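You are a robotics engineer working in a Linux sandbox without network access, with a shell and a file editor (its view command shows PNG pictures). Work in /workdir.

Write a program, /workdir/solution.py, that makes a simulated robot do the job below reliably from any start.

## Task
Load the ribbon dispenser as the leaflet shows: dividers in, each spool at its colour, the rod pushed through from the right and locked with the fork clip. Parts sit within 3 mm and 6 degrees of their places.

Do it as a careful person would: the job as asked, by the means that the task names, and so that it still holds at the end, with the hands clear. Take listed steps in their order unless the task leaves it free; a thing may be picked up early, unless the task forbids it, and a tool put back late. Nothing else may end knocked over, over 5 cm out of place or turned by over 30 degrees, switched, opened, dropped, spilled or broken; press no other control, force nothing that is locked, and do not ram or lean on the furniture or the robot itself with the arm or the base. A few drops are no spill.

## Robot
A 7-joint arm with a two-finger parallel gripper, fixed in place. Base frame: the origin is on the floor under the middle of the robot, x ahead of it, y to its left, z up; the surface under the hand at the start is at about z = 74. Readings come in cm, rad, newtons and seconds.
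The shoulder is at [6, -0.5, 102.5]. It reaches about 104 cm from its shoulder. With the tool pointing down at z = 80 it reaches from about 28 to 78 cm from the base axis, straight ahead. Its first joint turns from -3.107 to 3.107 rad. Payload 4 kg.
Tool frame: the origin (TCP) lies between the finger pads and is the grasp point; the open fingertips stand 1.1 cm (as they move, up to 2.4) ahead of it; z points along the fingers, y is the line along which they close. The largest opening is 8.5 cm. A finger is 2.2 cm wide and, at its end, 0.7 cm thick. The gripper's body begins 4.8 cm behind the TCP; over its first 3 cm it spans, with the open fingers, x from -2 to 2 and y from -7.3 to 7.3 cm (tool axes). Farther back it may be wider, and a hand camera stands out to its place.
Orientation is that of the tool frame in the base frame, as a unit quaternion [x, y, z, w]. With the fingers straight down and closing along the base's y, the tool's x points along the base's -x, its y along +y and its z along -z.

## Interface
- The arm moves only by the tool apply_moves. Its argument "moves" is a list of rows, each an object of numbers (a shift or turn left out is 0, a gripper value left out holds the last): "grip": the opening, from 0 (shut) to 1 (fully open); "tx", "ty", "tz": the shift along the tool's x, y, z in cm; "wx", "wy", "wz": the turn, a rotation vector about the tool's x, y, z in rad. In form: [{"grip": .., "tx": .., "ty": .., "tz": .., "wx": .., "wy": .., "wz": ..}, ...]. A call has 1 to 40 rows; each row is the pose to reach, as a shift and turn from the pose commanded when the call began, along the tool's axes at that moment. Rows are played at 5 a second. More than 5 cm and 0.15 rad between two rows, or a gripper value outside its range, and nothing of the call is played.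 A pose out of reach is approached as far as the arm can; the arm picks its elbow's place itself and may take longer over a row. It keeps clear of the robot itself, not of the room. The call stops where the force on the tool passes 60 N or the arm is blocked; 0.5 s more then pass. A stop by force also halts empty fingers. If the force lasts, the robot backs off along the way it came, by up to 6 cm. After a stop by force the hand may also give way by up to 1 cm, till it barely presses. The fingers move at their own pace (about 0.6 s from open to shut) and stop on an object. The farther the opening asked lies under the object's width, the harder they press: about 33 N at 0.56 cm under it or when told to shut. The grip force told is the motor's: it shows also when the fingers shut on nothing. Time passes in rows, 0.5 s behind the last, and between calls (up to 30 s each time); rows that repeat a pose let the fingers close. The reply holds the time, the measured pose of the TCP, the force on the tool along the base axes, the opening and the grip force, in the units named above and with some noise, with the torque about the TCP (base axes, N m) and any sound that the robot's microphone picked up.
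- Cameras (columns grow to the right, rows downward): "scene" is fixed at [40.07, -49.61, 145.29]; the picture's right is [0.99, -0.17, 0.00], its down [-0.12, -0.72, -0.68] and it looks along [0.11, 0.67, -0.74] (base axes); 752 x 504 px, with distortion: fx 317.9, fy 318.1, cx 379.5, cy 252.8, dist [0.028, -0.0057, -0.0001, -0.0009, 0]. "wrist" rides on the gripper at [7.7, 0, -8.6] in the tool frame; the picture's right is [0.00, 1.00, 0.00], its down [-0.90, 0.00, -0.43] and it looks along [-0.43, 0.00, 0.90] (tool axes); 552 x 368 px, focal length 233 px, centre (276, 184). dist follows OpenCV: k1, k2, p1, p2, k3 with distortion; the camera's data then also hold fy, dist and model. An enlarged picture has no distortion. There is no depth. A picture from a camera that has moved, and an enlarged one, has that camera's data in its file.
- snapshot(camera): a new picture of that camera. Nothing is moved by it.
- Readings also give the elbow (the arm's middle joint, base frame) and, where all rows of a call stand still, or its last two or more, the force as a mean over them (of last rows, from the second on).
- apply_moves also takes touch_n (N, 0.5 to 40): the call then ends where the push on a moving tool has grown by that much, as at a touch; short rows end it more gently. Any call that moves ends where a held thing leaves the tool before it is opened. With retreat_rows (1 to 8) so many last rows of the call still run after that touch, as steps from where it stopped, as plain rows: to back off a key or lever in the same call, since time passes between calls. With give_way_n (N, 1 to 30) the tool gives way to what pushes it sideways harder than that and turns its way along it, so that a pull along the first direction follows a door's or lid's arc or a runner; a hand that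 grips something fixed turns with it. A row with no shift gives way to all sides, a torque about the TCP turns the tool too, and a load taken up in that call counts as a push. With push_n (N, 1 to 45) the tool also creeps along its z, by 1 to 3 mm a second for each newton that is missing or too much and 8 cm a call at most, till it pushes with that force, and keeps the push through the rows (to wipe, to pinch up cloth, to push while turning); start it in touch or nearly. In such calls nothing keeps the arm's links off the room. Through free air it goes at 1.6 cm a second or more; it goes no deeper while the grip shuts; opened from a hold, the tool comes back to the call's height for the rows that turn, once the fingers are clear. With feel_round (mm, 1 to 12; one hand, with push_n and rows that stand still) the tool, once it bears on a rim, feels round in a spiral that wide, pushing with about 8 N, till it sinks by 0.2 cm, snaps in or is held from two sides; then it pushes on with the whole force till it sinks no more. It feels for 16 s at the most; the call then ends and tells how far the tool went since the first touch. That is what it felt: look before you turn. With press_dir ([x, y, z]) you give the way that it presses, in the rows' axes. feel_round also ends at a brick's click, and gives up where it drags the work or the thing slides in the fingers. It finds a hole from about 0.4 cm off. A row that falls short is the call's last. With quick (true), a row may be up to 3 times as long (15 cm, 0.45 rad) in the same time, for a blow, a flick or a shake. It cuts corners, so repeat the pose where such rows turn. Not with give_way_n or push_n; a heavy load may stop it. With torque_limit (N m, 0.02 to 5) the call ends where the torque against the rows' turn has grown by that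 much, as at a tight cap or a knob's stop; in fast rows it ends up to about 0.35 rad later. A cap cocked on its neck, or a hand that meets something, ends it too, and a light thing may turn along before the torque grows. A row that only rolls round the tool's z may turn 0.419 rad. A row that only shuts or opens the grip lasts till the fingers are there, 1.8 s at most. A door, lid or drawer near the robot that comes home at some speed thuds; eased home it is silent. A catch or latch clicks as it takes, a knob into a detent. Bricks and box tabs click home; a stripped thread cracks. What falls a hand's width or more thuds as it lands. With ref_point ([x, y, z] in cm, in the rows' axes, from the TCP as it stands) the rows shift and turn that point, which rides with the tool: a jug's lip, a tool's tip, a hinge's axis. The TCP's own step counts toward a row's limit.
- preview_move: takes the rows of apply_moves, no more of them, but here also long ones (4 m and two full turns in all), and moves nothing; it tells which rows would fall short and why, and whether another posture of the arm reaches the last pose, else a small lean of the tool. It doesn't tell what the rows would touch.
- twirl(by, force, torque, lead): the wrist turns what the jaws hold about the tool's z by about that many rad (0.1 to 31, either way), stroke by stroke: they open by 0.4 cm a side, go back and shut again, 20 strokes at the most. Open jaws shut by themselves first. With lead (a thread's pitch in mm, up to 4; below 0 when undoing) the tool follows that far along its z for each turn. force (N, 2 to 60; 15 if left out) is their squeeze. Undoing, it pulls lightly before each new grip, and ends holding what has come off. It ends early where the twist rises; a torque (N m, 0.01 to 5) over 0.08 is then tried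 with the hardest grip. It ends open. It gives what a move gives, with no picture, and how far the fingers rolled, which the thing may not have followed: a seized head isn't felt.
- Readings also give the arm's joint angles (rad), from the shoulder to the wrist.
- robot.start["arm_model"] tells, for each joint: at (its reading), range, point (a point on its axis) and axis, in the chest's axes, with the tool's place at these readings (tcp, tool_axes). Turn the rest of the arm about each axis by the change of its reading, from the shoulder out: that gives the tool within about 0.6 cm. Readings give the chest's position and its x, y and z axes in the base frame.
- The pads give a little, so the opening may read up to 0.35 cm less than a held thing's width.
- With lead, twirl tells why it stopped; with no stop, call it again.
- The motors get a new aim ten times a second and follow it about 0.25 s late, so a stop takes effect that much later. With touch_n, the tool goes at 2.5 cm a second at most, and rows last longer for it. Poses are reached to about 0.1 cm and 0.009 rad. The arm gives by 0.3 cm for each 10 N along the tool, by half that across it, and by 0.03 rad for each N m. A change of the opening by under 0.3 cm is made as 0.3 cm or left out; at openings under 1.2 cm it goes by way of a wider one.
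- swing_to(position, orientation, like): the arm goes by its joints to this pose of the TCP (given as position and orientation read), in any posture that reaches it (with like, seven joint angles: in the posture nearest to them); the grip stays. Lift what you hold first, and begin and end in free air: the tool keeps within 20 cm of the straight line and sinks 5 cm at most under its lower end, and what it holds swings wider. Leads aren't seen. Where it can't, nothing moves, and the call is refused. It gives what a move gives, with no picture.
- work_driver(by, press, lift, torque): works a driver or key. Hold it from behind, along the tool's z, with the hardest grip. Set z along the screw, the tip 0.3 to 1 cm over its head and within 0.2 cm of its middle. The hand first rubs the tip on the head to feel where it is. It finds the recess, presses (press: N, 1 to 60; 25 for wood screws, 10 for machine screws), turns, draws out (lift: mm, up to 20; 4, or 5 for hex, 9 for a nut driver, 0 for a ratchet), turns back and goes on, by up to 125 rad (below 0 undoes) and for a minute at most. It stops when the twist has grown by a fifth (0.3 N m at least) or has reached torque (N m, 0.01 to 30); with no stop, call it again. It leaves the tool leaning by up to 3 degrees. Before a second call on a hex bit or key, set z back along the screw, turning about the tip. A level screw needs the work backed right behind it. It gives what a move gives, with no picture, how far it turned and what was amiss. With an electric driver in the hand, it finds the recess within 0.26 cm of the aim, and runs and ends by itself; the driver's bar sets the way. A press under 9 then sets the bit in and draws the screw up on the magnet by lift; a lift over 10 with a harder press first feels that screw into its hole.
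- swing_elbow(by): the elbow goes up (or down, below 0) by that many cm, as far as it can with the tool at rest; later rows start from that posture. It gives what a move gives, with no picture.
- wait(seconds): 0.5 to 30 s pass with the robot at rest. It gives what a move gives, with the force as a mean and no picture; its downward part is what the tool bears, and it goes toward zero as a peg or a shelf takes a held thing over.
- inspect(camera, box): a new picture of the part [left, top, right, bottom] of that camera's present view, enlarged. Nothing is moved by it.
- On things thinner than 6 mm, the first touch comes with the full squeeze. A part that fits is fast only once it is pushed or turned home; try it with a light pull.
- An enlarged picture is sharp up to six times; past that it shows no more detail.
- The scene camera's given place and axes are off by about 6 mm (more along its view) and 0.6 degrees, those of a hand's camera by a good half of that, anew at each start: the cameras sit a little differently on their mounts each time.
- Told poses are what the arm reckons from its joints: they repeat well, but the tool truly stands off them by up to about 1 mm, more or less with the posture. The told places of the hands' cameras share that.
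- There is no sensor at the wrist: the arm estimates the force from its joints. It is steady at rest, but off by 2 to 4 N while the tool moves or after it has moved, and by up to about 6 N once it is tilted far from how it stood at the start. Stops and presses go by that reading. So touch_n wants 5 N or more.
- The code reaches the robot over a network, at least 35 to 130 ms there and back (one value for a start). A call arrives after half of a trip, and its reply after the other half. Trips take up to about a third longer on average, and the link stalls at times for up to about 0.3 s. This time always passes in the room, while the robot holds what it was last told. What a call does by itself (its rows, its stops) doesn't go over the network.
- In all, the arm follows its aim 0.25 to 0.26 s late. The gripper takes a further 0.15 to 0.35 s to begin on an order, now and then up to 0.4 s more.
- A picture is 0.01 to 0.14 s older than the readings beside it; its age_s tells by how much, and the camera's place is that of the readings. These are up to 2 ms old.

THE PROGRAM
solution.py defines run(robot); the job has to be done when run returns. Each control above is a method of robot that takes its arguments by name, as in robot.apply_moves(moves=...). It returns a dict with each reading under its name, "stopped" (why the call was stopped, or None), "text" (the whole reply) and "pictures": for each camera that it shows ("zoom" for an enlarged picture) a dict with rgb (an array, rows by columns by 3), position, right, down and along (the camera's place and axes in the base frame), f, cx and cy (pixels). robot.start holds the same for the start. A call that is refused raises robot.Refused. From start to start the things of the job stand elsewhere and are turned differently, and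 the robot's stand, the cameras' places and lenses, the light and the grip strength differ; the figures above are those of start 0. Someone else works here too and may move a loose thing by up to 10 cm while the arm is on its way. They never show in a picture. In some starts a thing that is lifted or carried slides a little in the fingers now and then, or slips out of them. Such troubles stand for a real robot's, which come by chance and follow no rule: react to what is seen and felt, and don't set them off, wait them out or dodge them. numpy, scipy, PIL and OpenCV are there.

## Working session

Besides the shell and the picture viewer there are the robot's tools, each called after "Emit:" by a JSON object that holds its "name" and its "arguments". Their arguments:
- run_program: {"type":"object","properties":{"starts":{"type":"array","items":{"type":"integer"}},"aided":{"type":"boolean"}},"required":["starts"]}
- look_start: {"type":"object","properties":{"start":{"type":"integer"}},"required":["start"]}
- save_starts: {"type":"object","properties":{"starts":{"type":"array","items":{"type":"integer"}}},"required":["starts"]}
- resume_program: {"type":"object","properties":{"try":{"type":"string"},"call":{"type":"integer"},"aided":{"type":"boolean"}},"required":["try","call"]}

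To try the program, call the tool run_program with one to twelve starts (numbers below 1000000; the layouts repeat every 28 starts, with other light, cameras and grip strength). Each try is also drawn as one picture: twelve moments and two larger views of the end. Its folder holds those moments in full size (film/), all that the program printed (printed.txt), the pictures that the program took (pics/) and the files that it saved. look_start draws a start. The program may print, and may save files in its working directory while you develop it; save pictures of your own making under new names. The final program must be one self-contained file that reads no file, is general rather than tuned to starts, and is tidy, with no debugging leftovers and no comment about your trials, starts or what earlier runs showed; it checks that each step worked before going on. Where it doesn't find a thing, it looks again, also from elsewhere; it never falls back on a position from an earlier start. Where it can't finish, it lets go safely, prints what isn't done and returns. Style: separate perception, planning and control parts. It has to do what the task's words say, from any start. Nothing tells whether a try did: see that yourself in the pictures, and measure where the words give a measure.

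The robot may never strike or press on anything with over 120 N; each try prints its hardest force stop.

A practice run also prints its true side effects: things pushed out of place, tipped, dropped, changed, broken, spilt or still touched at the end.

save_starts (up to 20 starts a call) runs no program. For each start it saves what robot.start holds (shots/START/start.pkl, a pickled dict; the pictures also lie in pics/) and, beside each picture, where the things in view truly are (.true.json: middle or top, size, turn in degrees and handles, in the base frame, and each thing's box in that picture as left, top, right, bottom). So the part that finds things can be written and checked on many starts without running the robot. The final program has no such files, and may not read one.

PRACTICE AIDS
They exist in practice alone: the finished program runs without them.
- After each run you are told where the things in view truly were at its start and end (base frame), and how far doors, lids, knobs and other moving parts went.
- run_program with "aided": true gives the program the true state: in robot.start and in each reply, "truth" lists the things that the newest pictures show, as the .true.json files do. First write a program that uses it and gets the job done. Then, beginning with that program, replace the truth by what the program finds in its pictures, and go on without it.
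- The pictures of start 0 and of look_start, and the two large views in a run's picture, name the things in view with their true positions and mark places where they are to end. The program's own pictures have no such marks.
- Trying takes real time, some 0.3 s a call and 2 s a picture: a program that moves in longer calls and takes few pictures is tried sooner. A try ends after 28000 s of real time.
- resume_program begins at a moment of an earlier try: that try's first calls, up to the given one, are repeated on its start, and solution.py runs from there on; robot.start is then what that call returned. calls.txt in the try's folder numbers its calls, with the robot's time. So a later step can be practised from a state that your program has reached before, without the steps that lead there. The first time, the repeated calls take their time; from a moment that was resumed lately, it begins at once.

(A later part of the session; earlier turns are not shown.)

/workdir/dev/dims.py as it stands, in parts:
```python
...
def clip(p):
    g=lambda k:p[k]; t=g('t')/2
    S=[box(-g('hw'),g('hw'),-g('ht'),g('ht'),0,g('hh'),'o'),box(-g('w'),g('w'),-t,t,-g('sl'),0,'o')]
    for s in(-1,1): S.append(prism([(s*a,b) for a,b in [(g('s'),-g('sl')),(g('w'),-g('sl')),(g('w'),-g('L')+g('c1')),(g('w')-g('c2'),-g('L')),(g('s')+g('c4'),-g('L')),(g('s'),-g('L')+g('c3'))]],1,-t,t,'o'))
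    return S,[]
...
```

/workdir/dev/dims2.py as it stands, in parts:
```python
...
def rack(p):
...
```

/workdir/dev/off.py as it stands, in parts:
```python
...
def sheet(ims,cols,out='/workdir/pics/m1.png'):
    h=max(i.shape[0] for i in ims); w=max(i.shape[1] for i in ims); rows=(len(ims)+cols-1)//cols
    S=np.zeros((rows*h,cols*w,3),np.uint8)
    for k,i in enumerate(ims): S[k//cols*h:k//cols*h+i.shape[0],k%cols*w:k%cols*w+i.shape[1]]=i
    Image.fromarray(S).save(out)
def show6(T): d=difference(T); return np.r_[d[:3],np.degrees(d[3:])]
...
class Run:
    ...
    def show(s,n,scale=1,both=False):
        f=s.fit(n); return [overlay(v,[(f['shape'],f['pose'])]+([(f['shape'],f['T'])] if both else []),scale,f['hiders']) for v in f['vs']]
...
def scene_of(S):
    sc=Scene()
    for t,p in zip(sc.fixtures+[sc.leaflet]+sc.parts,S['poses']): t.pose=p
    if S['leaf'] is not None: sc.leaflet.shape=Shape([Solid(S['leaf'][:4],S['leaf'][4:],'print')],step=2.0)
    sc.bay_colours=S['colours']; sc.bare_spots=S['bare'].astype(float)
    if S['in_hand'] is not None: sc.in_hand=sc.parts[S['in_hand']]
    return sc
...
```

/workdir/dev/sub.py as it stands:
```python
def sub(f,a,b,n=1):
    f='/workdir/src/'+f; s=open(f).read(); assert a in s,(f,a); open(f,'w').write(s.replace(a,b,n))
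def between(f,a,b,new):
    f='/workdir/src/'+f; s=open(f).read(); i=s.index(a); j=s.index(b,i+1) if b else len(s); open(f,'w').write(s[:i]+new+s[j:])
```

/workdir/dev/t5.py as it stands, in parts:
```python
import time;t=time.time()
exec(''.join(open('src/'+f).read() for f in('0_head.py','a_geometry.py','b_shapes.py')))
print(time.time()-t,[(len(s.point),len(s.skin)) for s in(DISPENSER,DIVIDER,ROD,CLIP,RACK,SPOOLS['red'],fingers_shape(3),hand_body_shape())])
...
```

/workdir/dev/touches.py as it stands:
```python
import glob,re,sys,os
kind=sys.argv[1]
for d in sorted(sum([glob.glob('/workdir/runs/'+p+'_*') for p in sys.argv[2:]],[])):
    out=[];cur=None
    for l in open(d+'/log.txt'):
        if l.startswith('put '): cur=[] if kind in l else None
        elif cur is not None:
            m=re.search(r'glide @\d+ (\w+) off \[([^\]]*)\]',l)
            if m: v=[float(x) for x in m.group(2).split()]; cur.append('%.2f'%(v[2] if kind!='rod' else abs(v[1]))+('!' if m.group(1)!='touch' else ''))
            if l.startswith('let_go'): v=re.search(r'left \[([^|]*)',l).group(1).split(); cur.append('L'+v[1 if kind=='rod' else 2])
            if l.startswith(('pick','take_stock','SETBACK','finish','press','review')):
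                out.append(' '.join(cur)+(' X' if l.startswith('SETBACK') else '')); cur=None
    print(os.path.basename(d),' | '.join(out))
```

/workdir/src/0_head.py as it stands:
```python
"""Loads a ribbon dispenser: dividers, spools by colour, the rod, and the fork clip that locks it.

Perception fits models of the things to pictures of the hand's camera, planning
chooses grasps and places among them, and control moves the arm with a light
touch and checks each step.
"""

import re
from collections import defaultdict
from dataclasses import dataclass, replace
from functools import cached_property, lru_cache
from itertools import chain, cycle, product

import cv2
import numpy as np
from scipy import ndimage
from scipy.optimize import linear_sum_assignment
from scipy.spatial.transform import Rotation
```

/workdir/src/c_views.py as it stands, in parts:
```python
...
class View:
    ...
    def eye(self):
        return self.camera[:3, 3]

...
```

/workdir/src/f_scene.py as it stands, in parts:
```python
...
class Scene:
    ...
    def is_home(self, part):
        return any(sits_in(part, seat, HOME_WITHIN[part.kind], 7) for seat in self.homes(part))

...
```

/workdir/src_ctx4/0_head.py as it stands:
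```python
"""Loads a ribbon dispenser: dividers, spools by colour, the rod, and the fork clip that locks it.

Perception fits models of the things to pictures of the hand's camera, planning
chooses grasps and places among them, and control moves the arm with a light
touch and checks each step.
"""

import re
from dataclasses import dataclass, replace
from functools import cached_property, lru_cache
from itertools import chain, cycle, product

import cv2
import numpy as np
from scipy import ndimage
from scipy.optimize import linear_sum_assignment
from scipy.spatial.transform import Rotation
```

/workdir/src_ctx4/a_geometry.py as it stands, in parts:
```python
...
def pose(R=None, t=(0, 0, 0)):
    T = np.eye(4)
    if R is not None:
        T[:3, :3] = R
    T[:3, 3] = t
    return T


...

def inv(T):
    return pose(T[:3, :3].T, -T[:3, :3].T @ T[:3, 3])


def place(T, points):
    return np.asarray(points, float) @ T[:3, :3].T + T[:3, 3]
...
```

Emit:
{"name": "run_program", "arguments": {"starts": [32,51,50,55,37,33]}}

```text
start 32: the program ran to its end; ended at 1095 s after 680 calls; force stops 0; side effects: none; picture: runs/023_start32/film.png
truly, at the start (base frame, cm): white ribbon dispenser middle [59.8, -17.5, 76.9], turned -93.0 degrees; red ribbon spool middle [50.2, -4.2, 77.1], turned -177.0 degrees; yellow ribbon spool middle [49.3, 11.9, 77.1], turned -177.0 degrees; green ribbon spool middle [50.5, -9.6, 77.1], turned -177.0 degrees; blue ribbon spool middle [49.6, 6.5, 77.1], turned -177.0 degrees; pink ribbon spool middle [49.9, 1.2, 77.1], turned -177.0 degrees; black divider middle [73.6, -7.5, 77.3], turned -90.0 degrees; black divider middle [73.6, -12.0, 77.3], turned -90.0 degrees; black divider middle [73.6, -16.5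, 77.3], turned -90.0 degrees; black divider middle [73.6, -21.0, 77.3], turned -90.0 degrees; orange fork clip middle [65.5, -0.8, 74.5], turned 115.0 degrees; spindle rod middle [48.0, -29.5, 76.5], turned -11.0 degrees; spool rest middle [49.9, 1.2, 74.6], turned -87.0 degrees; divider rest middle [73.6, -12.0, 74.9], turned -90.0 degrees; rod rest middle [48.2, -28.4, 75.4], turned -101.0 degrees
truly, at the end (base frame, cm): white ribbon dispenser middle [59.8, -17.5, 76.9], turned -93.0 degrees; red ribbon spool middle [60.2, -12.0, 78.0], turned 177.0 degrees; yellow ribbon spool middle [60.0, -14.9, 78.0], turned 177.0 degrees; green ribbon spool middle [59.9, -17.6, 78.0], turned -3.0 degrees; blue ribbon spool middle [59.7, -20.5, 78.0], turned 177.0 degrees; pink ribbon spool middle [59.6, -23.3, 78.0], turned -3.0 degrees; black divider middle [59.9, -16.3, 78.2], turned -93.0 degrees; black divider middle [59.7, -19.2, 78.2], turned -93.0 degrees; black divider middle [59.6, -22.0, 78.2], turned -93.0 degrees; black divider middle [60.0, -13.5, 78.2], turned -93.0 degrees; orange fork clip middle [60.2, -9.8, 78.7], turned -93.0 degrees; spindle rod middle [59.8, -18.0, 78.0], turned -3.0 degrees; divider rest middle [73.6, -12.0, 74.9], turned -90.0 degrees; spool rest middle [49.9, 1.2, 74.6], turned -87.0 degrees; leaflet middle [88.2, -17.0, 87.3], turned -90.0 degrees; rod rest middle [48.1, -28.4, 75.4], turned -101.0 degrees
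divider is not where it should be. | divider was not found.x11 | Not in place: divider.

start 51: the program ran to its end; ended at 557 s after 347 calls; force stops 0; side effects: none; picture: runs/023_start51/film.png
truly, at the start (base frame, cm): white ribbon dispenser middle [62.9, 16.7, 76.9], turned -85.0 degrees; red ribbon spool middle [44.3, 22.8, 77.1], turned 154.0 degrees; yellow ribbon spool middle [51.4, 37.3, 77.1], turned 154.0 degrees; green ribbon spool middle [41.9, 18.0, 77.1], turned 154.0 degrees; blue ribbon spool middle [49.0, 32.5, 77.1], turned 154.0 degrees; pink ribbon spool middle [46.7, 27.7, 77.1], turned 154.0 degrees; black divider middle [73.6, 22.5, 77.3], turned -90.0 degrees; black divider middle [73.6, 18.0, 77.3], turned -90.0 degrees; black divider middle [73.6, 13.5, 77.3], turned -90.0 degrees; black divider middle [73.6, 9.0, 77.3], turned -90.0 degrees; orange fork clip middle [63.1, 35.5, 74.5], turned -27.0 degrees; spindle rod middle [47.6, 1.8, 76.5], turned 12.0 degrees; white shelf bar middle [49.8, -33.8, 74.8], turned -90.0 degrees; rod rest middle [47.4, 2.9, 75.4], turned -78.0 degrees; white shelf bar middle [57.3, -33.8, 74.8], turned -90.0 degrees; pink header card middle [73.1, -33.8, 81.3], turned -90.0 degrees
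truly, at the end (base frame, cm): white ribbon dispenser middle [62.9, 16.7, 76.9], turned -85.0 degrees; red ribbon spool middle [62.5, 22.1, 78.0], turned -175.0 degrees; yellow ribbon spool middle [62.7, 19.3, 78.0], turned -175.0 degrees; green ribbon spool middle [62.9, 16.5, 78.0], turned -175.0 degrees; blue ribbon spool middle [63.2, 13.7, 78.0], turned -175.0 degrees; pink ribbon spool middle [63.5, 10.7, 78.0], turned -175.0 degrees; black divider middle [63.3, 12.2, 78.2], turned -85.0 degrees; black divider middle [62.6, 20.7, 78.2], turned -85.0 degrees; black divider middle [62.9, 17.9, 78.2], turned -85.0 degrees; black divider middle [63.1, 15.0, 78.2], turned -85.0 degrees; orange fork clip middle [62.2, 24.4, 78.7], turned 95.0 degrees; spindle rod middle [62.9, 16.2, 78.0], turned 5.0 degrees; divider rest middle [73.6, 18.0, 74.9], turned -90.0 degrees; leaflet middle [88.7, 10.9, 87.3], turned -91.0 degrees; spool rest middle [46.7, 27.7, 74.6], turned -116.0 degrees; rod rest middle [47.4, 2.9, 75.4], turned -78.0 degrees
The dispenser is loaded and locked.

start 50: the program ran to its end; ended at 1066 s after 661 calls; force stops 0; side effects: none; picture: runs/023_start50/film.png
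truly, at the start (base frame, cm): white ribbon dispenser middle [62.4, -17.3, 76.9], turned -98.0 degrees; red ribbon spool middle [43.3, -8.6, 77.1], turned 155.0 degrees; yellow ribbon spool middle [50.1, 6.1, 77.1], turned 155.0 degrees; green ribbon spool middle [41.0, -13.5, 77.1], turned 155.0 degrees; blue ribbon spool middle [47.8, 1.2, 77.1], turned 155.0 degrees; pink ribbon spool middle [45.6, -3.7, 77.1], turned 155.0 degrees; black divider middle [73.6, -7.5, 77.3], turned -90.0 degrees; black divider middle [73.6, -12.0, 77.3], turned -90.0 degrees; black divider middle [73.6, -16.5, 77.3], turned -90.0 degrees; black divider middle [73.6, -21.0, 77.3], turned -90.0 degrees; orange fork clip middle [63.0, 3.2, 74.5], turned 156.0 degrees; spindle rod middle [60.2, -39.6, 76.5], turned 27.0 degrees; spool rest middle [45.6, -3.7, 74.6], turned -115.0 degrees; divider rest middle [73.6, -12.0, 74.9], turned -90.0 degrees; pink sweet roll middle [49.8, 47.0, 77.8], turned -90.0 degrees
truly, at the end (base frame, cm): white ribbon dispenser middle [62.4, -17.3, 76.9], turned -99.0 degrees; red ribbon spool middle [63.3, -11.8, 78.0], turned 171.0 degrees; yellow ribbon spool middle [62.8, -14.8, 78.0], turned 172.0 degrees; green ribbon spool middle [62.4, -17.5, 78.0], turned 171.0 degrees; blue ribbon spool middle [61.9, -20.4, 78.0], turned -9.0 degrees; pink ribbon spool middle [61.6, -23.1, 78.0], turned 172.0 degrees; black divider middle [61.8, -21.7, 78.2], turned -99.0 degrees; black divider middle [62.2, -18.9, 78.2], turned -98.0 degrees; black divider middle [62.5, -16.1, 78.2], turned -98.0 degrees; black divider middle [63.0, -13.3, 78.2], turned -99.0 degrees; orange fork clip middle [63.6, -9.7, 78.7], turned -99.0 degrees; spindle rod middle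 [62.4, -17.7, 78.0], turned -9.0 degrees; divider rest middle [73.6, -12.0, 74.9], turned -90.0 degrees; leaflet middle [88.2, -17.0, 87.3], turned -90.0 degrees; spool rest middle [45.6, -3.7, 74.6], turned -115.0 degrees; rod rest middle [59.7, -38.6, 75.4], turned -63.0 degrees
clip is not where it should be. | divider was not found.x11 | Not in place: divider.

start 55: the program ran to its end; ended at 812 s after 521 calls; force stops 0; side effects: none; picture: runs/023_start55/film.png
truly, at the start (base frame, cm): white ribbon dispenser middle [64.9, 5.2, 76.9], turned -96.0 degrees; red ribbon spool middle [51.0, 8.5, 77.1], turned -160.0 degrees; yellow ribbon spool middle [45.5, 23.8, 77.1], turned -160.0 degrees; green ribbon spool middle [52.8, 3.5, 77.1], turned -160.0 degrees; blue ribbon spool middle [47.4, 18.7, 77.1], turned -160.0 degrees; pink ribbon spool middle [49.2, 13.6, 77.1], turned -160.0 degrees; black divider middle [78.3, 9.4, 77.3], turned -93.0 degrees; black divider middle [78.0, 4.9, 77.3], turned -93.0 degrees; black divider middle [77.8, 0.4, 77.3], turned -93.0 degrees; black divider middle [77.6, -4.1, 77.3], turned -93.0 degrees; orange fork clip middle [72.7, 15.8, 74.7], turned -3.0 degrees; spindle rod middle [45.1, -12.6, 76.5], turned -18.0 degrees; rod rest middle [45.5, -11.6, 75.4], turned -108.0 degrees; spool rest middle [49.2, 13.6, 74.6], turned -70.0 degrees; divider rest middle [78.0, 4.9, 74.9], turned -93.0 degrees
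truly, at the end (base frame, cm): white ribbon dispenser middle [64.9, 5.2, 76.9], turned -96.0 degrees; red ribbon spool middle [65.5, 10.6, 78.0], turned 175.0 degrees; yellow ribbon spool middle [65.2, 7.9, 78.0], turned -6.0 degrees; green ribbon spool middle [64.9, 5.1, 78.0], turned -6.0 degrees; blue ribbon spool middle [64.6, 2.3, 78.0], turned 174.0 degrees; pink ribbon spool middle [64.3, -0.6, 78.0], turned 174.0 degrees; black divider middle [64.7, 3.6, 78.2], turned -96.0 degrees; black divider middle [65.3, 9.2, 78.2], turned -96.0 degrees; black divider middle [64.4, 0.7, 78.2], turned -96.0 degrees; black divider middle [65.0, 6.4, 78.2], turned -96.0 degrees; orange fork clip middle [57.2, -13.2, 74.5], turned -145.0 degrees; spindle rod middle [64.8, 4.7, 78.0], turned -6.0 degrees; rod rest middle [45.5, -11.5, 75.4], turned -108.0 degrees; white shelf bar middle [54.8, -43.8, 74.8], turned -90.0 degrees; spool rest middle [49.2, 13.6, 74.6], turned -70.0 degrees; white shelf bar middle [62.3, -43.8, 74.8], turned -90.0 degrees
Looking again: there is no room for the clip.x10 | part slipped out of the fingers.x2 | Not in place: clip.

start 37: the program ran to its end; ended at 1085 s after 680 calls; force stops 0; side effects: none; picture: runs/023_start37/film.png
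truly, at the start (base frame, cm): white ribbon dispenser middle [61.4, -7.3, 76.9], turned -78.0 degrees; red ribbon spool middle [47.7, 0.1, 77.1], turned -163.0 degrees; yellow ribbon spool middle [43.1, 15.6, 77.1], turned -163.0 degrees; green ribbon spool middle [49.2, -5.1, 77.1], turned -163.0 degrees; blue ribbon spool middle [44.6, 10.4, 77.1], turned -163.0 degrees; pink ribbon spool middle [46.1, 5.2, 77.1], turned -163.0 degrees; black divider middle [73.6, 2.5, 77.3], turned -90.0 degrees; black divider middle [73.6, -2.0, 77.3], turned -90.0 degrees; black divider middle [73.6, -6.5, 77.3], turned -90.0 degrees; black divider middle [73.6, -11.0, 77.3], turned -90.0 degrees; orange fork clip middle [67.3, 17.6, 74.5], turned -89.0 degrees; spindle rod middle [53.3, -30.5, 76.5], turned -27.0 degrees; rod rest middle [53.8, -29.5, 75.4], turned -117.0 degrees; spool rest middle [46.1, 5.2, 74.6], turned -73.0 degrees
truly, at the end (base frame, cm): white ribbon dispenser middle [61.4, -7.2, 76.9], turned -78.0 degrees; red ribbon spool middle [60.2, -1.9, 78.0], turned -167.0 degrees; yellow ribbon spool middle [60.8, -4.7, 78.0], turned -168.0 degrees; green ribbon spool middle [61.4, -7.3, 78.0], turned -168.0 degrees; blue ribbon spool middle [62.0, -10.1, 78.0], turned 12.0 degrees; pink ribbon spool middle [62.6, -13.0, 78.0], turned -168.0 degrees; black divider middle [61.7, -8.8, 78.2], turned -78.0 degrees; black divider middle [62.3, -11.6, 78.2], turned -79.0 degrees; black divider middle [61.1, -6.1, 78.2], turned -78.0 degrees; black divider middle [60.6, -3.3, 78.2], turned -78.0 degrees; orange fork clip middle [59.8, 0.4, 78.7], turned -78.0 degrees; spindle rod middle [61.5, -7.7, 78.0], turned 12.0 degrees; divider rest middle [73.6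, -2.0, 74.9], turned -90.0 degrees; leaflet middle [88.2, -7.0, 87.3], turned -90.0 degrees; spool rest middle [46.1, 5.2, 74.6], turned -73.0 degrees; rod rest middle [53.8, -29.5, 75.4], turned -117.0 degrees
divider cannot be reached. | divider was not found.x11 | Not in place: divider.

start 33: the program ran to its end; ended at 1095 s after 653 calls; force stops 0; side effects: none; picture: runs/023_start33/film.png
truly, at the start (base frame, cm): white ribbon dispenser middle [61.6, -8.4, 76.9], turned -90.0 degrees; red ribbon spool middle [49.4, 4.8, 77.1], turned -164.0 degrees; yellow ribbon spool middle [44.9, 20.3, 77.1], turned -164.0 degrees; green ribbon spool middle [50.9, -0.4, 77.1], turned -164.0 degrees; blue ribbon spool middle [46.4, 15.1, 77.1], turned -164.0 degrees; pink ribbon spool middle [47.9, 9.9, 77.1], turned -164.0 degrees; black divider middle [72.9, 6.7, 77.3], turned -88.0 degrees; black divider middle [73.0, 2.2, 77.3], turned -88.0 degrees; black divider middle [73.1, -2.3, 77.3], turned -88.0 degrees; black divider middle [73.3, -6.8, 77.3], turned -88.0 degrees; orange fork clip middle [68.6, 13.9, 74.8], turned -36.0 degrees; spindle rod middle [46.9, -17.0, 76.5], turned 38.0 degrees; spool rest middle [47.9, 9.9, 74.6], turned -74.0 degrees; rod rest middle [46.3, -16.1, 75.4], turned -52.0 degrees; divider rest middle [73.0, 2.2, 74.9], turned -88.0 degrees
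truly, at the end (base frame, cm): white ribbon dispenser middle [61.5, -8.4, 76.9], turned -90.0 degrees; red ribbon spool middle [61.4, -2.8, 78.0], turned -180.0 degrees; yellow ribbon spool middle [61.5, -5.8, 78.0], turned 0.0 degrees; green ribbon spool middle [61.4, -8.5, 78.0], turned -180.0 degrees; blue ribbon spool middle [61.5, -11.4, 78.0], turned 0.0 degrees; pink ribbon spool middle [61.5, -14.2, 78.0], turned -180.0 degrees; black divider middle [61.6, -10.1, 78.2], turned -90.0 degrees; black divider middle [61.6, -12.9, 78.2], turned -89.0 degrees; black divider middle [61.5, -7.2, 78.2], turned -90.0 degrees; black divider middle [61.5, -4.4, 78.2], turned -89.0 degrees; orange fork clip middle [61.5, -0.6, 78.7], turned -89.0 degrees; spindle rod middle [61.5, -8.9, 78.0], turned 0.0 degrees; divider rest middle [75.1, 1.5, 74.9], turned -100.0 degrees; spool rest middle [47.9, 9.9, 74.6], turned -74.0 degrees; leaflet middle [89.5, -6.2, 87.3], turned -92.0 degrees; rod rest middle [46.3, -16.1, 75.4], turned -52.0 degrees
fingers missed the clip.x8 | part slipped out of the fingers. | clip is not where it should be. | The dispenser is loaded and locked.
```

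```bash
cd /workdir; python3 dev/touches.py divider 023; for s in 32 50 37; do echo == $s; grep -v "^   fit#\|glide" runs/023_start$s/log.txt | grep -n "^pick\|^review\|SETBACK\|^let_go\|^finish\|^press\|^take" | cut -c1-70 | head -44 | tr '\n' ';' | sed 's/ t[0-9]* / /g; s/lean[^;]*//g'; echo; done
```

```text
023_start32 0.73 L-0.04 | 0.67 L-0.11 | 0.74 L-0.08 | 0.71 L-0.06
023_start33 0.82 L0.02 | 0.87 L0.03 | 0.78 L-0.01 | 0.82 L0.03
023_start37 0.82 L-0.02 | 0.77 L-0.04 | 0.73 L-0.06 | 0.78 L-0.01
023_start50 0.77 L0.00 | 0.75 L0.01 | 0.74 L-0.01 | 0.75 L-0.02
023_start51 0.69 L-0.06 | 0.74 L-0.05 | 0.79 L-0.03 | 0.82 L0.00
023_start55 0.75 L-0.01 | 0.82 L0.00 | 0.76 L-0.06 | 0.75 L-0.00
== 32
1:take_stock @1 ;18:pick @27 divider;21:let_go @43 ;22:pick @47 divider;25:let_go @64 ;26:pick @68 divider;29:let_go @85 ;30:pick @89 divider;33:let_go @106 ;34:review @110 ;39:pick @114 red spool;42:let_go @131 ;43:pick @135 yellow spool;46:let_go @152 ;47:pick @156 green spool;50:let_go @173 ;51:pick @177 blue spool;54:let_go @194 ;55:pick @198 pink spool;58:let_go @215 ;59:review @219 ;65:pick @223 rod;68:let_go @242 ;69:pick @248 clip;72:let_go @267 ;73:press_clip @271 ;74:pick @278 divider;75:SETBACK @282 the divider is not where it should be;76:take_stock @283 ;89:SETBACK @315 the divider was not found;90:take_stock @316 ;98:SETBACK @348 the divider was not found;99:take_stock @349 ;110:SETBACK @381 the divider was not found;111:take_stock @382 ;123:SETBACK @414 the divider was not found;124:take_stock @415 ;132:SETBACK @447 the divider was not found;133:take_stock @448 ;145:SETBACK @480 the divider was not found;146:take_stock @481 ;155:SETBACK @513 the divider was not found;156:take_stock @514 ;166:SETBACK @546 the divider was not found;
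== 50
1:take_stock @1 ;18:pick @27 divider;21:let_go @43 ;22:pick @47 divider;25:let_go @64 ;26:pick @68 divider;29:let_go @85 ;30:pick @89 divider;33:let_go @106 ;34:review @110 ;39:pick @114 red spool;42:let_go @131 ;43:pick @135 yellow spool;46:let_go @152 ;47:pick @156 green spool;50:let_go @173 ;51:pick @177 blue spool;54:let_go @194 ;55:pick @198 pink spool;58:let_go @215 ;59:review @219 ;65:pick @223 rod;68:let_go @237 ;69:pick @241 rod;72:let_go @260 ;73:pick @266 clip;76:let_go @285 ;77:press_clip @289 ;78:SETBACK @296 the clip is not where it should be;79:take_stock @297 ;94:SETBACK @329 the divider was not found;95:take_stock @330 ;107:SETBACK @362 the divider was not found;108:take_stock @363 ;116:SETBACK @395 the divider was not found;117:take_stock @396 ;128:SETBACK @428 the divider was not found;129:take_stock @429 ;138:SETBACK @461 the divider was not found;139:take_stock @462 ;150:SETBACK @494 the divider was not found;151:take_stock @495 ;160:SETBACK @527 the divider was not found;161:take_stock @528 ;
== 37
1:take_stock @1 ;18:pick @27 divider;21:let_go @43 ;22:pick @47 divider;25:let_go @64 ;26:pick @68 divider;29:let_go @85 ;30:pick @89 divider;33:let_go @106 ;34:review @110 ;39:pick @114 red spool;42:let_go @131 ;43:pick @135 yellow spool;46:let_go @152 ;47:pick @156 green spool;50:let_go @173 ;51:pick @177 blue spool;54:let_go @194 ;55:pick @198 pink spool;58:let_go @215 ;59:review @219 ;65:pick @223 rod;68:let_go @242 ;69:pick @248 clip;72:let_go @267 ;73:press_clip @271 ;74:pick @278 divider;75:SETBACK @282 the divider cannot be reached;76:take_stock @283 ;90:SETBACK @315 the divider was not found;91:take_stock @316 ;103:SETBACK @348 the divider was not found;104:take_stock @349 ;114:SETBACK @381 the divider was not found;115:take_stock @382 ;125:SETBACK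 @414 the divider was not found;126:take_stock @415 ;135:SETBACK @447 the divider was not found;136:take_stock @448 ;147:SETBACK @480 the divider was not found;148:take_stock @481 ;157:SETBACK @513 the divider was not found;158:take_stock @514 ;168:SETBACK @546 the divider was not found;
```

```bash
cd /workdir && sed -n '/^pick @248/,/^take_stock @283/p' runs/023_start32/log.txt | cut -c1-150; cat > /tmp/a.py <<'E'
exec(open('/workdir/dev/off.py').read())
R=Run('023_start32')
for S in R.d['states']:
    if S['call']>=100 and S['tag'] in('pick','press_clip') and S['call']<290:
        sc=scene_of(S); print(S['tag'],S['call'],[None if d.pose is None else (inv(sc.dispenser.pose)@d.pose)[:3,3].round(2).tolist() for d in sc.dividers[:2]],[int(sc.is_home(p)) for p in sc.parts])
E
python3 /tmp/a.py
```

```text
pick @248 t406 clip
   fit#194 measure clip [88, 89] d [-0.02 -0.18 -0.02 | -2.1 -0.0 0.0] e0.65 t1.00 s1.00
   fit#195 measure clip [89] d [0.00 -0.01 0.01 | -0.0 0.0 -0.0] e0.61 t0.99 s1.00
   plan w2.9 o4.4 c0.0 tool [64.27 2.00 76.62  lean 42 final True cpu 0.8
   fit#197 measure clip [88, 89, 90] d [-0.02 0.02 -0.08 | 0.0 0.0 -0.0] e0.63 t1.00 s1.00
   fit#198 measure clip [90] d [0.02 0.04 -0.00 | -0.0 -0.0 0.0] e0.68 t0.99 s1.00
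   fit#200 measure_held clip [91] d [0.00 0.01 0.12 | 0.2 0.6 0.6] e0.60 t1.00 s1.00
put @259 t423 clip
   fit#201 measure_held clip [92, 93] d [-0.17 -0.01 0.07 | -0.5 2.1 -0.4] e0.72 t0.99 s0.76
   fit#202 measure_fixture dispenser [92, 93] d [-0.01 -0.07 -0.10 | -0.0 0.0 0.0] e0.71 t0.40 s0.39
   glide @267 touch off [-0.03  0.08  0.88] F [-0.2, -0.7, 0.3] 
let_go @267 t439 lean 48 left [0.02 -0.12 0.14 | -0.3 0.1 -0.3]
   fit#203 measure_fixture dispenser [94] d [-0.04 -0.08 -0.02 | 0.0 -0.0 -0.1] e0.58 t0.46 s0.54
   fit#204 measure clip [94] d [0.05 -0.02 -0.10 | -0.3 -0.3 -0.1] e0.49 t0.99 s0.77
   fit#205 measure clip [94] d [0.07 -0.25 -0.03 | 0.0 0.0 0.0] e0.47 t0.99 s0.79
press_clip @271 t442 
   glide @275 touch off [-0.02  0.12  3.13] F [0.1, 0.0, 4.7] 
   fit#206 measure_fixture dispenser [95] d [0.01 0.19 -0.14 | -0.0 0.0 0.0] e0.60 t0.86 s0.16
   fit#207 measure clip [95] d [-0.06 -0.03 0.09 | 0.6 -0.1 -0.2] e0.45 t0.86 s0.67
   fit#208 measure clip [95] d [-0.18 0.10 0.03 | 0.0 -0.0 0.0] e0.45 t0.83 s0.65
pick @278 t457 divider
   fit#209 measure divider [96, 97] d [0.05 -0.17 -0.05 | -1.1 -0.4 0.4] e0.34 t0.63 s0.28
   fit#210 measure divider [97] d [-0.01 -0.04 -0.12 | 0.0 -0.0 -0.0] e0.12 t0.61 s0.42
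SETBACK @282 the divider is not where it should be
take_stock @283 t471 
pick 114 [[0.01, -1.42, 1.39], [0.03, 1.46, 1.4]] [1, 1, 1, 1, 0, 0, 0, 0, 0, 0, 0]
pick 135 [[0.01, -1.42, 1.39], [0.03, 1.46, 1.4]] [1, 1, 1, 1, 1, 0, 0, 0, 0, 0, 0]
pick 156 [[0.01, -1.42, 1.39], [0.03, 1.46, 1.4]] [1, 1, 1, 1, 1, 1, 0, 0, 0, 0, 0]
pick 177 [[0.01, -1.42, 1.39], [0.03, 1.46, 1.4]] [1, 1, 1, 1, 1, 1, 1, 0, 0, 0, 0]
pick 198 [[0.01, -1.42, 1.39], [0.03, 1.46, 1.4]] [1, 1, 1, 1, 1, 1, 1, 1, 0, 0, 0]
pick 223 [[0.01, -1.42, 1.39], [0.03, 1.46, 1.4]] [1, 1, 1, 1, 1, 1, 1, 1, 1, 0, 0]
pick 248 [[0.01, -1.42, 1.39], [0.03, 1.46, 1.4]] [1, 1, 1, 1, 1, 1, 1, 1, 1, 1, 0]
press_clip 271 [[0.01, -1.42, 1.38], [0.03, 1.46, 1.39]] [1, 1, 1, 1, 1, 1, 1, 1, 1, 1, 0]
pick 278 [[0.01, -1.42, 1.37], [0.03, 1.47, 1.38]] [0, 0, 0, 0, 1, 1, 1, 1, 1, 1, 0]
```

```bash
cd /workdir && python3 - <<'E'
exec(open('dev/sub.py').read())
sub('a_geometry.py','''def inv(T):
    return pose(T[:3, :3].T, -T[:3, :3].T @ T[:3, 3])


''','')
sub('0_head.py','from scipy import ndimage\n','from numpy.linalg import inv\nfrom scipy import ndimage\n')
E
sed -n '/^pick @248/,$p' runs/023_start55/log.txt | grep -v "find_\|look_over" | cut -c1-170 | head -40; tail -22 runs/023_start55/log.txt | grep -v "find_\|look_over" | cut -c1-200
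```

```text
pick @248 t391 clip
   fit#194 measure clip [88, 89] d [0.04 -0.23 -0.07 | 2.3 0.3 -1.2] e0.62 t1.00 s1.00
   fit#195 measure clip [89] d [0.01 -0.10 0.02 | -0.0 0.0 0.0] e0.74 t1.00 s1.00
   plan w2.9 o4.0 c4.0 tool [71.66 17.85 76.55 lean 6 final False cpu 3.2
   fit#197 measure clip [88, 89, 90] d [0.01 -0.00 -0.02 | -0.0 -0.0 -0.0] e0.58 t0.99 s1.00
   fit#198 measure clip [90] d [0.03 0.12 0.09 | -0.0 -0.0 0.0] e0.62 t0.99 s1.00
   fit#200 measure_held clip [91] d [-0.05 -0.07 -0.06 | -3.9 0.0 -0.8] e0.68 t0.98 s1.00
put @259 t410 clip
SETBACK @259 there is no room for the clip
take_stock @259 t410 
put @279 t442 clip
SETBACK @279 there is no room for the clip
take_stock @279 t442 
put @299 t472 clip
SETBACK @299 there is no room for the clip
take_stock @299 t472 
put @319 t501 clip
SETBACK @319 there is no room for the clip
take_stock @319 t501 
put @339 t530 clip
SETBACK @339 there is no room for the clip
take_stock @339 t530 
put @359 t559 clip
SETBACK @359 there is no room for the clip
take_stock @359 t559 
put @379 t587 clip
SETBACK @379 there is no room for the clip
take_stock @379 t587 
   SOUND @382 heard: thud
SETBACK @382 the part slipped out of the fingers
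take_stock @383 t595 
pick @407 t624 clip
   fit#376 measure clip [165, 166] d [0.03 -0.01 0.02 | 0.1 -0.0 -0.0] e0.67 t0.97 s1.00
   fit#377 measure clip [166] d [-0.01 -0.02 0.02 | -0.0 0.0 -0.0] e0.67 t0.96 s1.00
   plan w2.9 o4.4 c2.2 tool [59.39 2.67 77.23  lean 0 final False cpu 3.0
   fit#378 measure clip [165, 166, 167] d [0.01 -0.01 -0.01 | -0.0 0.0 0.0] e0.64 t0.96 s1.00
   fit#379 measure clip [167] d [-0.03 0.08 0.10 | 0.0 -0.0 0.0] e0.78 t0.93 s0.98
   fit#380 measure_held clip [168] d [-0.00 -0.03 -0.18 | -0.2 2.1 -0.7] e0.71 t0.98 s1.00
put @418 t642 clip
SETBACK @418 there is no room for the clip
pick @486 t740 clip
   fit#461 measure clip [202, 203] d [0.02 -0.11 0.03 | -0.4 0.0 0.2] e0.65 t0.99 s1.00
   fit#462 measure clip [203] d [0.02 0.06 -0.01 | 0.0 0.0 0.0] e0.57 t0.98 s1.00
   plan w2.9 o4.4 c1.5 tool [52.09 25.26 76.75 lean 25 final False cpu 2.4
   fit#464 measure clip [202, 203, 204] d [0.00 -0.01 -0.08 | -0.0 -0.0 -0.0] e0.60 t0.98 s1.00
   fit#465 measure clip [204] d [-0.03 -0.01 -0.08 | -0.0 -0.0 0.0] e0.72 t1.00 s1.00
   fit#467 measure_held clip [205] d [-0.06 -0.02 0.15 | 0.8 0.3 -0.5] e0.68 t1.00 s1.00
put @497 t758 clip
   glide @500 touch off [-0.01  0.04  0.69] F [-0.2, -0.2, -0.1] 
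let_go @500 t773 lean 11 left [-0.07 0.10 -0.02 | 0.2 0.3 -0.0]
   fit#468 measure clip [206] d [-0.03 0.14 0.00 | 0.9 -0.1 -2.1] e0.56 t1.00 s1.00
   fit#469 measure clip [206] d [-0.00 -0.00 0.00 | -0.0 0.0 -0.0] e0.56 t1.00 s1.00
pick @504 t777 clip
   fit#471 measure clip [207, 208] d [0.03 0.06 -0.09 | 1.2 0.1 1.7] e0.55 t0.92 s1.00
   fit#472 measure clip [208] d [-0.03 0.11 0.02 | 0.0 -0.0 -0.0] e0.62 t0.85 s1.00
   plan w2.9 o4.4 c0.5 tool [54.44 -15.19 76.9 lean 38 final True cpu 0.3
   fit#474 measure clip [207, 208, 209] d [-0.02 -0.00 -0.11 | -0.0 0.0 -0.3] e0.54 t0.94 s1.00
   fit#475 measure clip [209] d [0.00 0.04 0.15 | 0.0 -0.0 0.0] e0.56 t0.99 s1.00
   fit#477 measure_held clip [210] d [0.18 -0.01 0.22 | 0.2 -1.8 -0.3] e0.74 t0.99 s1.00
finish @515 t798 
   glide @518 touch off [-0.05 -0.08  0.69] F [-0.4, -0.3, 0.7] 
cpu 148 calls 521 pics 211
```

```bash
cd /workdir && sed -n '/^pick @2[45]. t[0-9]* clip/,$p' runs/023_start33/log.txt | grep -v "find_fix\|find_seat\|look_over" | cut -c1-130 | head -75
```

```text
pick @248 t402 clip
   fit#194 measure clip [88, 89] d [-0.05 -0.29 0.09 | -2.7 0.5 1.6] e0.52 t0.96 s1.00
   fit#195 measure clip [89] d [0.00 0.08 -0.05 | 0.0 0.0 0.0] e0.75 t1.00 s1.00
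   plan w2.9 o4.0 c4.0 tool [69.13 15.82 77.21 lean 5 final False cpu 6.5
   fit#197 measure clip [88, 89, 90] d [0.00 -0.10 -0.16 | -0.0 -0.0 -0.0] e0.47 t0.96 s1.00
   fit#198 measure clip [90] d [0.04 -0.04 0.13 | -0.0 0.0 -0.0] e0.47 t0.98 s1.00
SETBACK @258 the fingers missed the clip
take_stock @260 t428 
   find_loose clip #230 [67.17 12.32 74.95 | 98.8 -3.4 -2.0] e0.45 t0.94 s1.00
   find_loose clip #238 [67.17 12.32 74.95 | 98.8 -3.4 -2.0] e0.45 t0.94 s1.00
   find_loose clip #245 [67.21 12.21 74.40 | 84.1 -6.0 -0.7] e0.43 t0.95 s1.00
   find_loose clip #252 [67.16 12.37 74.86 | 99.5 -4.1 -1.3] e0.44 t0.93 s1.00
   find_loose clip #259 [67.20 12.24 74.57 | 87.7 -5.1 -1.2] e0.43 t0.95 s1.00
   find_loose clip #266 [67.02 12.21 74.43 | 84.0 -1.2 -4.9] e0.46 t0.95 s1.00
pick @292 t477 clip
   fit#268 measure clip [107, 108] d [0.18 -0.22 -0.11 | 1.6 -0.3 4.1] e0.46 t0.95 s1.00
   fit#269 measure clip [108] d [-0.19 -0.06 -0.01 | -0.0 0.0 0.0] e0.69 t0.99 s1.00
   plan w2.9 o4.0 c4.0 tool [67.30 14.91 76.63 lean 5 final False cpu 6.6
   fit#271 measure clip [107, 108, 109] d [-0.00 -0.00 -0.04 | -0.0 -0.0 0.1] e0.52 t0.97 s1.00
   fit#272 measure clip [109] d [-0.01 -0.06 0.02 | -0.0 -0.0 0.0] e0.76 t1.00 s1.00
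SETBACK @301 the part slipped out of the fingers
take_stock @303 t508 
   find_loose clip #304 [68.57 12.16 74.45 | 83.8 -5.3 0.8] e0.47 t0.95 s1.00
   find_loose clip #312 [68.51 12.30 74.87 | 98.8 -3.2 -0.5] e0.45 t0.94 s1.00
   find_loose clip #319 [68.56 12.25 74.54 | 87.7 -5.0 1.0] e0.46 t0.95 s1.00
   find_loose clip #326 [68.56 12.25 74.54 | 87.7 -5.0 1.0] e0.46 t0.95 s1.00
   find_loose clip #333 [74.03 -49.96 76.28 | 89.2 10.7 -9.6] e0.07 t0.02 s1.00
   find_loose clip #340 [73.91 -44.54 80.93 | -79.2 -73.0 -58.8] e0.14 t0.05 s1.00
pick @335 t562 clip
   fit#341 measure clip [126, 127] d [-0.05 0.03 -0.04 | 6.6 0.3 -1.4] e0.50 t0.96 s1.00
   fit#342 measure clip [127] d [0.01 -0.08 0.03 | -0.0 0.0 0.0] e0.83 t1.00 s1.00
   plan w2.9 o4.0 c4.0 tool [68.52 14.78 76.88 lean 3 final False cpu 7.5
   fit#344 measure clip [126, 127, 128] d [0.01 -0.01 -0.01 | 0.0 0.0 -0.1] e0.56 t0.97 s1.00
   fit#345 measure clip [128] d [0.01 -0.12 0.09 | -0.0 -0.0 -0.0] e0.81 t1.00 s1.00
SETBACK @345 the fingers missed the clip
take_stock @347 t596 
   find_loose clip #377 [70.17 12.37 74.87 | 97.1 -4.9 -1.2] e0.48 t0.93 s1.00
   find_loose clip #385 [69.96 12.23 74.45 | 83.9 -2.2 -4.6] e0.48 t0.94 s1.00
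   find_loose clip #392 [70.16 12.37 74.81 | 96.9 -5.0 -1.1] e0.52 t0.94 s1.00
pick @375 t637 clip
   fit#394 measure clip [143, 144] d [-0.01 -0.25 0.08 | -1.7 0.0 0.7] e0.57 t0.96 s1.00
   fit#395 measure clip [144] d [-0.09 -0.07 0.00 | -0.0 -0.0 0.0] e0.40 t0.95 s1.00
   plan w2.9 o4.0 c4.0 tool [70.18 14.66 77.23 lean 6 final False cpu 5.3
   fit#397 measure clip [143, 144, 145] d [0.00 -0.07 -0.19 | 0.0 0.0 -0.1] e0.60 t0.97 s1.00
   fit#398 measure clip [145] d [0.00 -0.12 0.09 | -0.0 0.0 -0.0] e0.70 t1.00 s1.00
SETBACK @385 the fingers missed the clip
take_stock @387 t662 
   find_loose clip #430 [70.14 12.37 74.90 | 97.2 -5.2 -1.0] e0.52 t0.93 s1.00
pick @411 t695 clip
   fit#432 measure clip [158, 159] d [-0.01 -0.44 0.29 | -1.0 -0.2 -0.8] e0.56 t0.98 s1.00
   fit#433 measure clip [159] d [0.01 0.02 -0.02 | 0.0 -0.0 0.0] e0.73 t1.00 s1.00
   plan w2.9 o4.0 c4.0 tool [70.21 14.56 77.26 lean 7 final False cpu 6.0
   fit#435 measure clip [158, 159, 160] d [0.02 -0.07 -0.18 | -0.0 0.0 -0.1] e0.55 t0.98 s1.00
   fit#436 measure clip [160] d [0.01 -0.16 0.06 | 0.0 0.0 0.0] e0.67 t1.00 s1.00
SETBACK @421 the fingers missed the clip
take_stock @423 t721 
   find_loose clip #468 [70.15 12.33 74.76 | 94.6 -5.1 -1.1] e0.57 t0.96 s1.00
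pick @447 t754 clip
   fit#470 measure clip [173, 174] d [-0.04 -0.15 0.01 | -2.8 -0.2 -0.6] e0.57 t0.96 s1.00
   fit#471 measure clip [174] d [-0.08 -0.11 -0.01 | -0.0 -0.0 0.0] e0.42 t0.95 s1.00
   plan w2.9 o4.0 c4.0 tool [70.21 14.75 76.96 lean 3 final False cpu 6.6
   fit#473 measure clip [173, 174, 175] d [0.01 0.00 0.03 | -0.0 -0.0 -0.1] e0.59 t0.97 s1.00
   fit#474 measure clip [175] d [0.02 -0.11 0.08 | -0.0 -0.0 0.0] e0.76 t1.00 s1.00
SETBACK @457 the fingers missed the clip
take_stock @459 t780 
   find_loose clip #506 [71.20 12.27 74.88 | 98.2 -8.0 -2.7] e0.50 t0.93 s1.00
pick @483 t814 clip
   fit#508 measure clip [188, 189] d [0.04 -0.33 0.10 | -4.9 0.0 0.2] e0.57 t0.96 s1.00
   fit#509 measure clip [189] d [0.01 -0.04 0.01 | -0.0 0.0 0.0] e0.79 t1.00 s1.00
   plan w2.9 o4.0 c4.0 tool [71.40 14.58 77.11 lean 5 final False cpu 5.7
   fit#511 measure clip [188, 189, 190] d [0.00 -0.03 -0.11 | -0.0 -0.0 -0.0] e0.60 t0.97 s1.00
   fit#512 measure clip [190] d [-0.01 -0.17 0.08 | 0.0 0.0 -0.0] e0.74 t1.00 s1.00
SETBACK @493 the fingers missed the clip
take_stock @495 t839 
   find_loose clip #544 [71.98 12.00 74.29 | 91.9 -12.2 -4.2] e0.49 t0.93 s0.99
```

```bash
cd /workdir && cat > /tmp/a.py <<'E'
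exec(open('/workdir/dev/off.py').read())
R=Run('023_start33'); ims=R.show(197)+R.show(271)
R=Run('023_start55'); ims+=R.show(197)
sheet([cv2.resize(i,None,fx=0.8,fy=0.8,interpolation=cv2.INTER_AREA) for i in ims],3)
for n in ('023_start33','023_start55'):
    R=Run(n); S=[s for s in R.d['states'] if s['tag']=='plan' and s['call']>248][0]; sc=scene_of(S); M=sc.dispenser.pose[:3,:3]; print(n,'orth err',np.abs(M.T@M-np.eye(3)).max(),'clip',show6(sc.clip.pose),'rack',show6(sc.rack.pose))
E
python3 /tmp/a.py; grep -A3 "^pick.*clip" runs/021_start55/log.txt | cut -c1-120
```

```text
023_start33 orth err 0.0006594598333236057 clip [ 68.23  12.44  74.98  92.55 -21.02  -3.25] rack [73.12  2.05 74.    0.    0.    2.5 ]
023_start55 orth err 9.994398405921423e-05 clip [73.19 14.29 74.66 84.67 14.   19.84] rack [ 77.97   4.8   74.     0.     0.   177.23]
pick @257 t388 clip
   fit#175 measure clip [84, 85] d [0.02 -0.08 -0.02 | 0.5 0.3 -1.2] e0.65 t0.99 s1.00
   fit#176 measure clip [85] d [-0.00 -0.09 0.02 | -0.0 0.0 0.0] e0.69 t1.00 s1.00
   plan w2.9 o4.0 c4.0 tool [71.74 17.90 76.52 lean 7 final False cpu 2.1
--
pick @275 t422 clip
   fit#185 measure clip [89, 90] d [-0.02 -0.17 0.03 | 0.1 -0.5 -1.5] e0.65 t0.95 s1.00
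   fit#186 measure clip [90] d [-0.03 0.10 -0.00 | -0.0 0.0 -0.0] e0.62 t0.91 s1.00
   plan w2.9 o4.4 c0.5 tool [54.10 -13.43 76.6 lean 41 final True cpu 0.1
--
pick @293 t450 clip
   fit#195 measure clip [94, 95] d [0.05 -0.11 -0.04 | -1.3 -0.5 -0.9] e0.60 t0.99 s1.00
   fit#196 measure clip [95] d [-0.02 0.07 -0.01 | 0.0 0.0 -0.0] e0.56 t0.97 s1.00
   plan w2.9 o4.4 c0.5 tool [54.09 -13.64 76.6 lean 41 final True cpu 0.1
--
pick @311 t477 clip
   fit#205 measure clip [99, 100] d [0.04 -0.18 -0.03 | -1.6 -0.5 -1.1] e0.64 t0.99 s1.00
   fit#206 measure clip [100] d [-0.03 0.09 -0.00 | 0.0 0.0 -0.0] e0.61 t0.99 s1.00
   plan w2.9 o4.4 c0.5 tool [54.21 -13.57 76.6 lean 41 final True cpu 0.1
--
pick @329 t505 clip
   fit#215 measure clip [104, 105] d [0.07 -0.16 0.02 | -1.8 -0.6 -1.9] e0.64 t0.97 s1.00
   fit#216 measure clip [105] d [-0.02 0.07 0.00 | -0.0 0.0 -0.0] e0.62 t0.94 s1.00
   plan w2.9 o4.4 c0.5 tool [54.28 -13.64 76.6 lean 41 final True cpu 0.1
--
pick @347 t532 clip
   fit#225 measure clip [109, 110] d [0.04 -0.23 -0.02 | -1.8 -0.7 -1.1] e0.64 t0.99 s1.00
   fit#226 measure clip [110] d [-0.04 0.13 -0.01 | -0.0 0.0 0.0] e0.65 t0.99 s1.00
   plan w2.9 o4.4 c0.8 tool [54.23 -13.51 76.5 lean 46 final True cpu 0.2
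```

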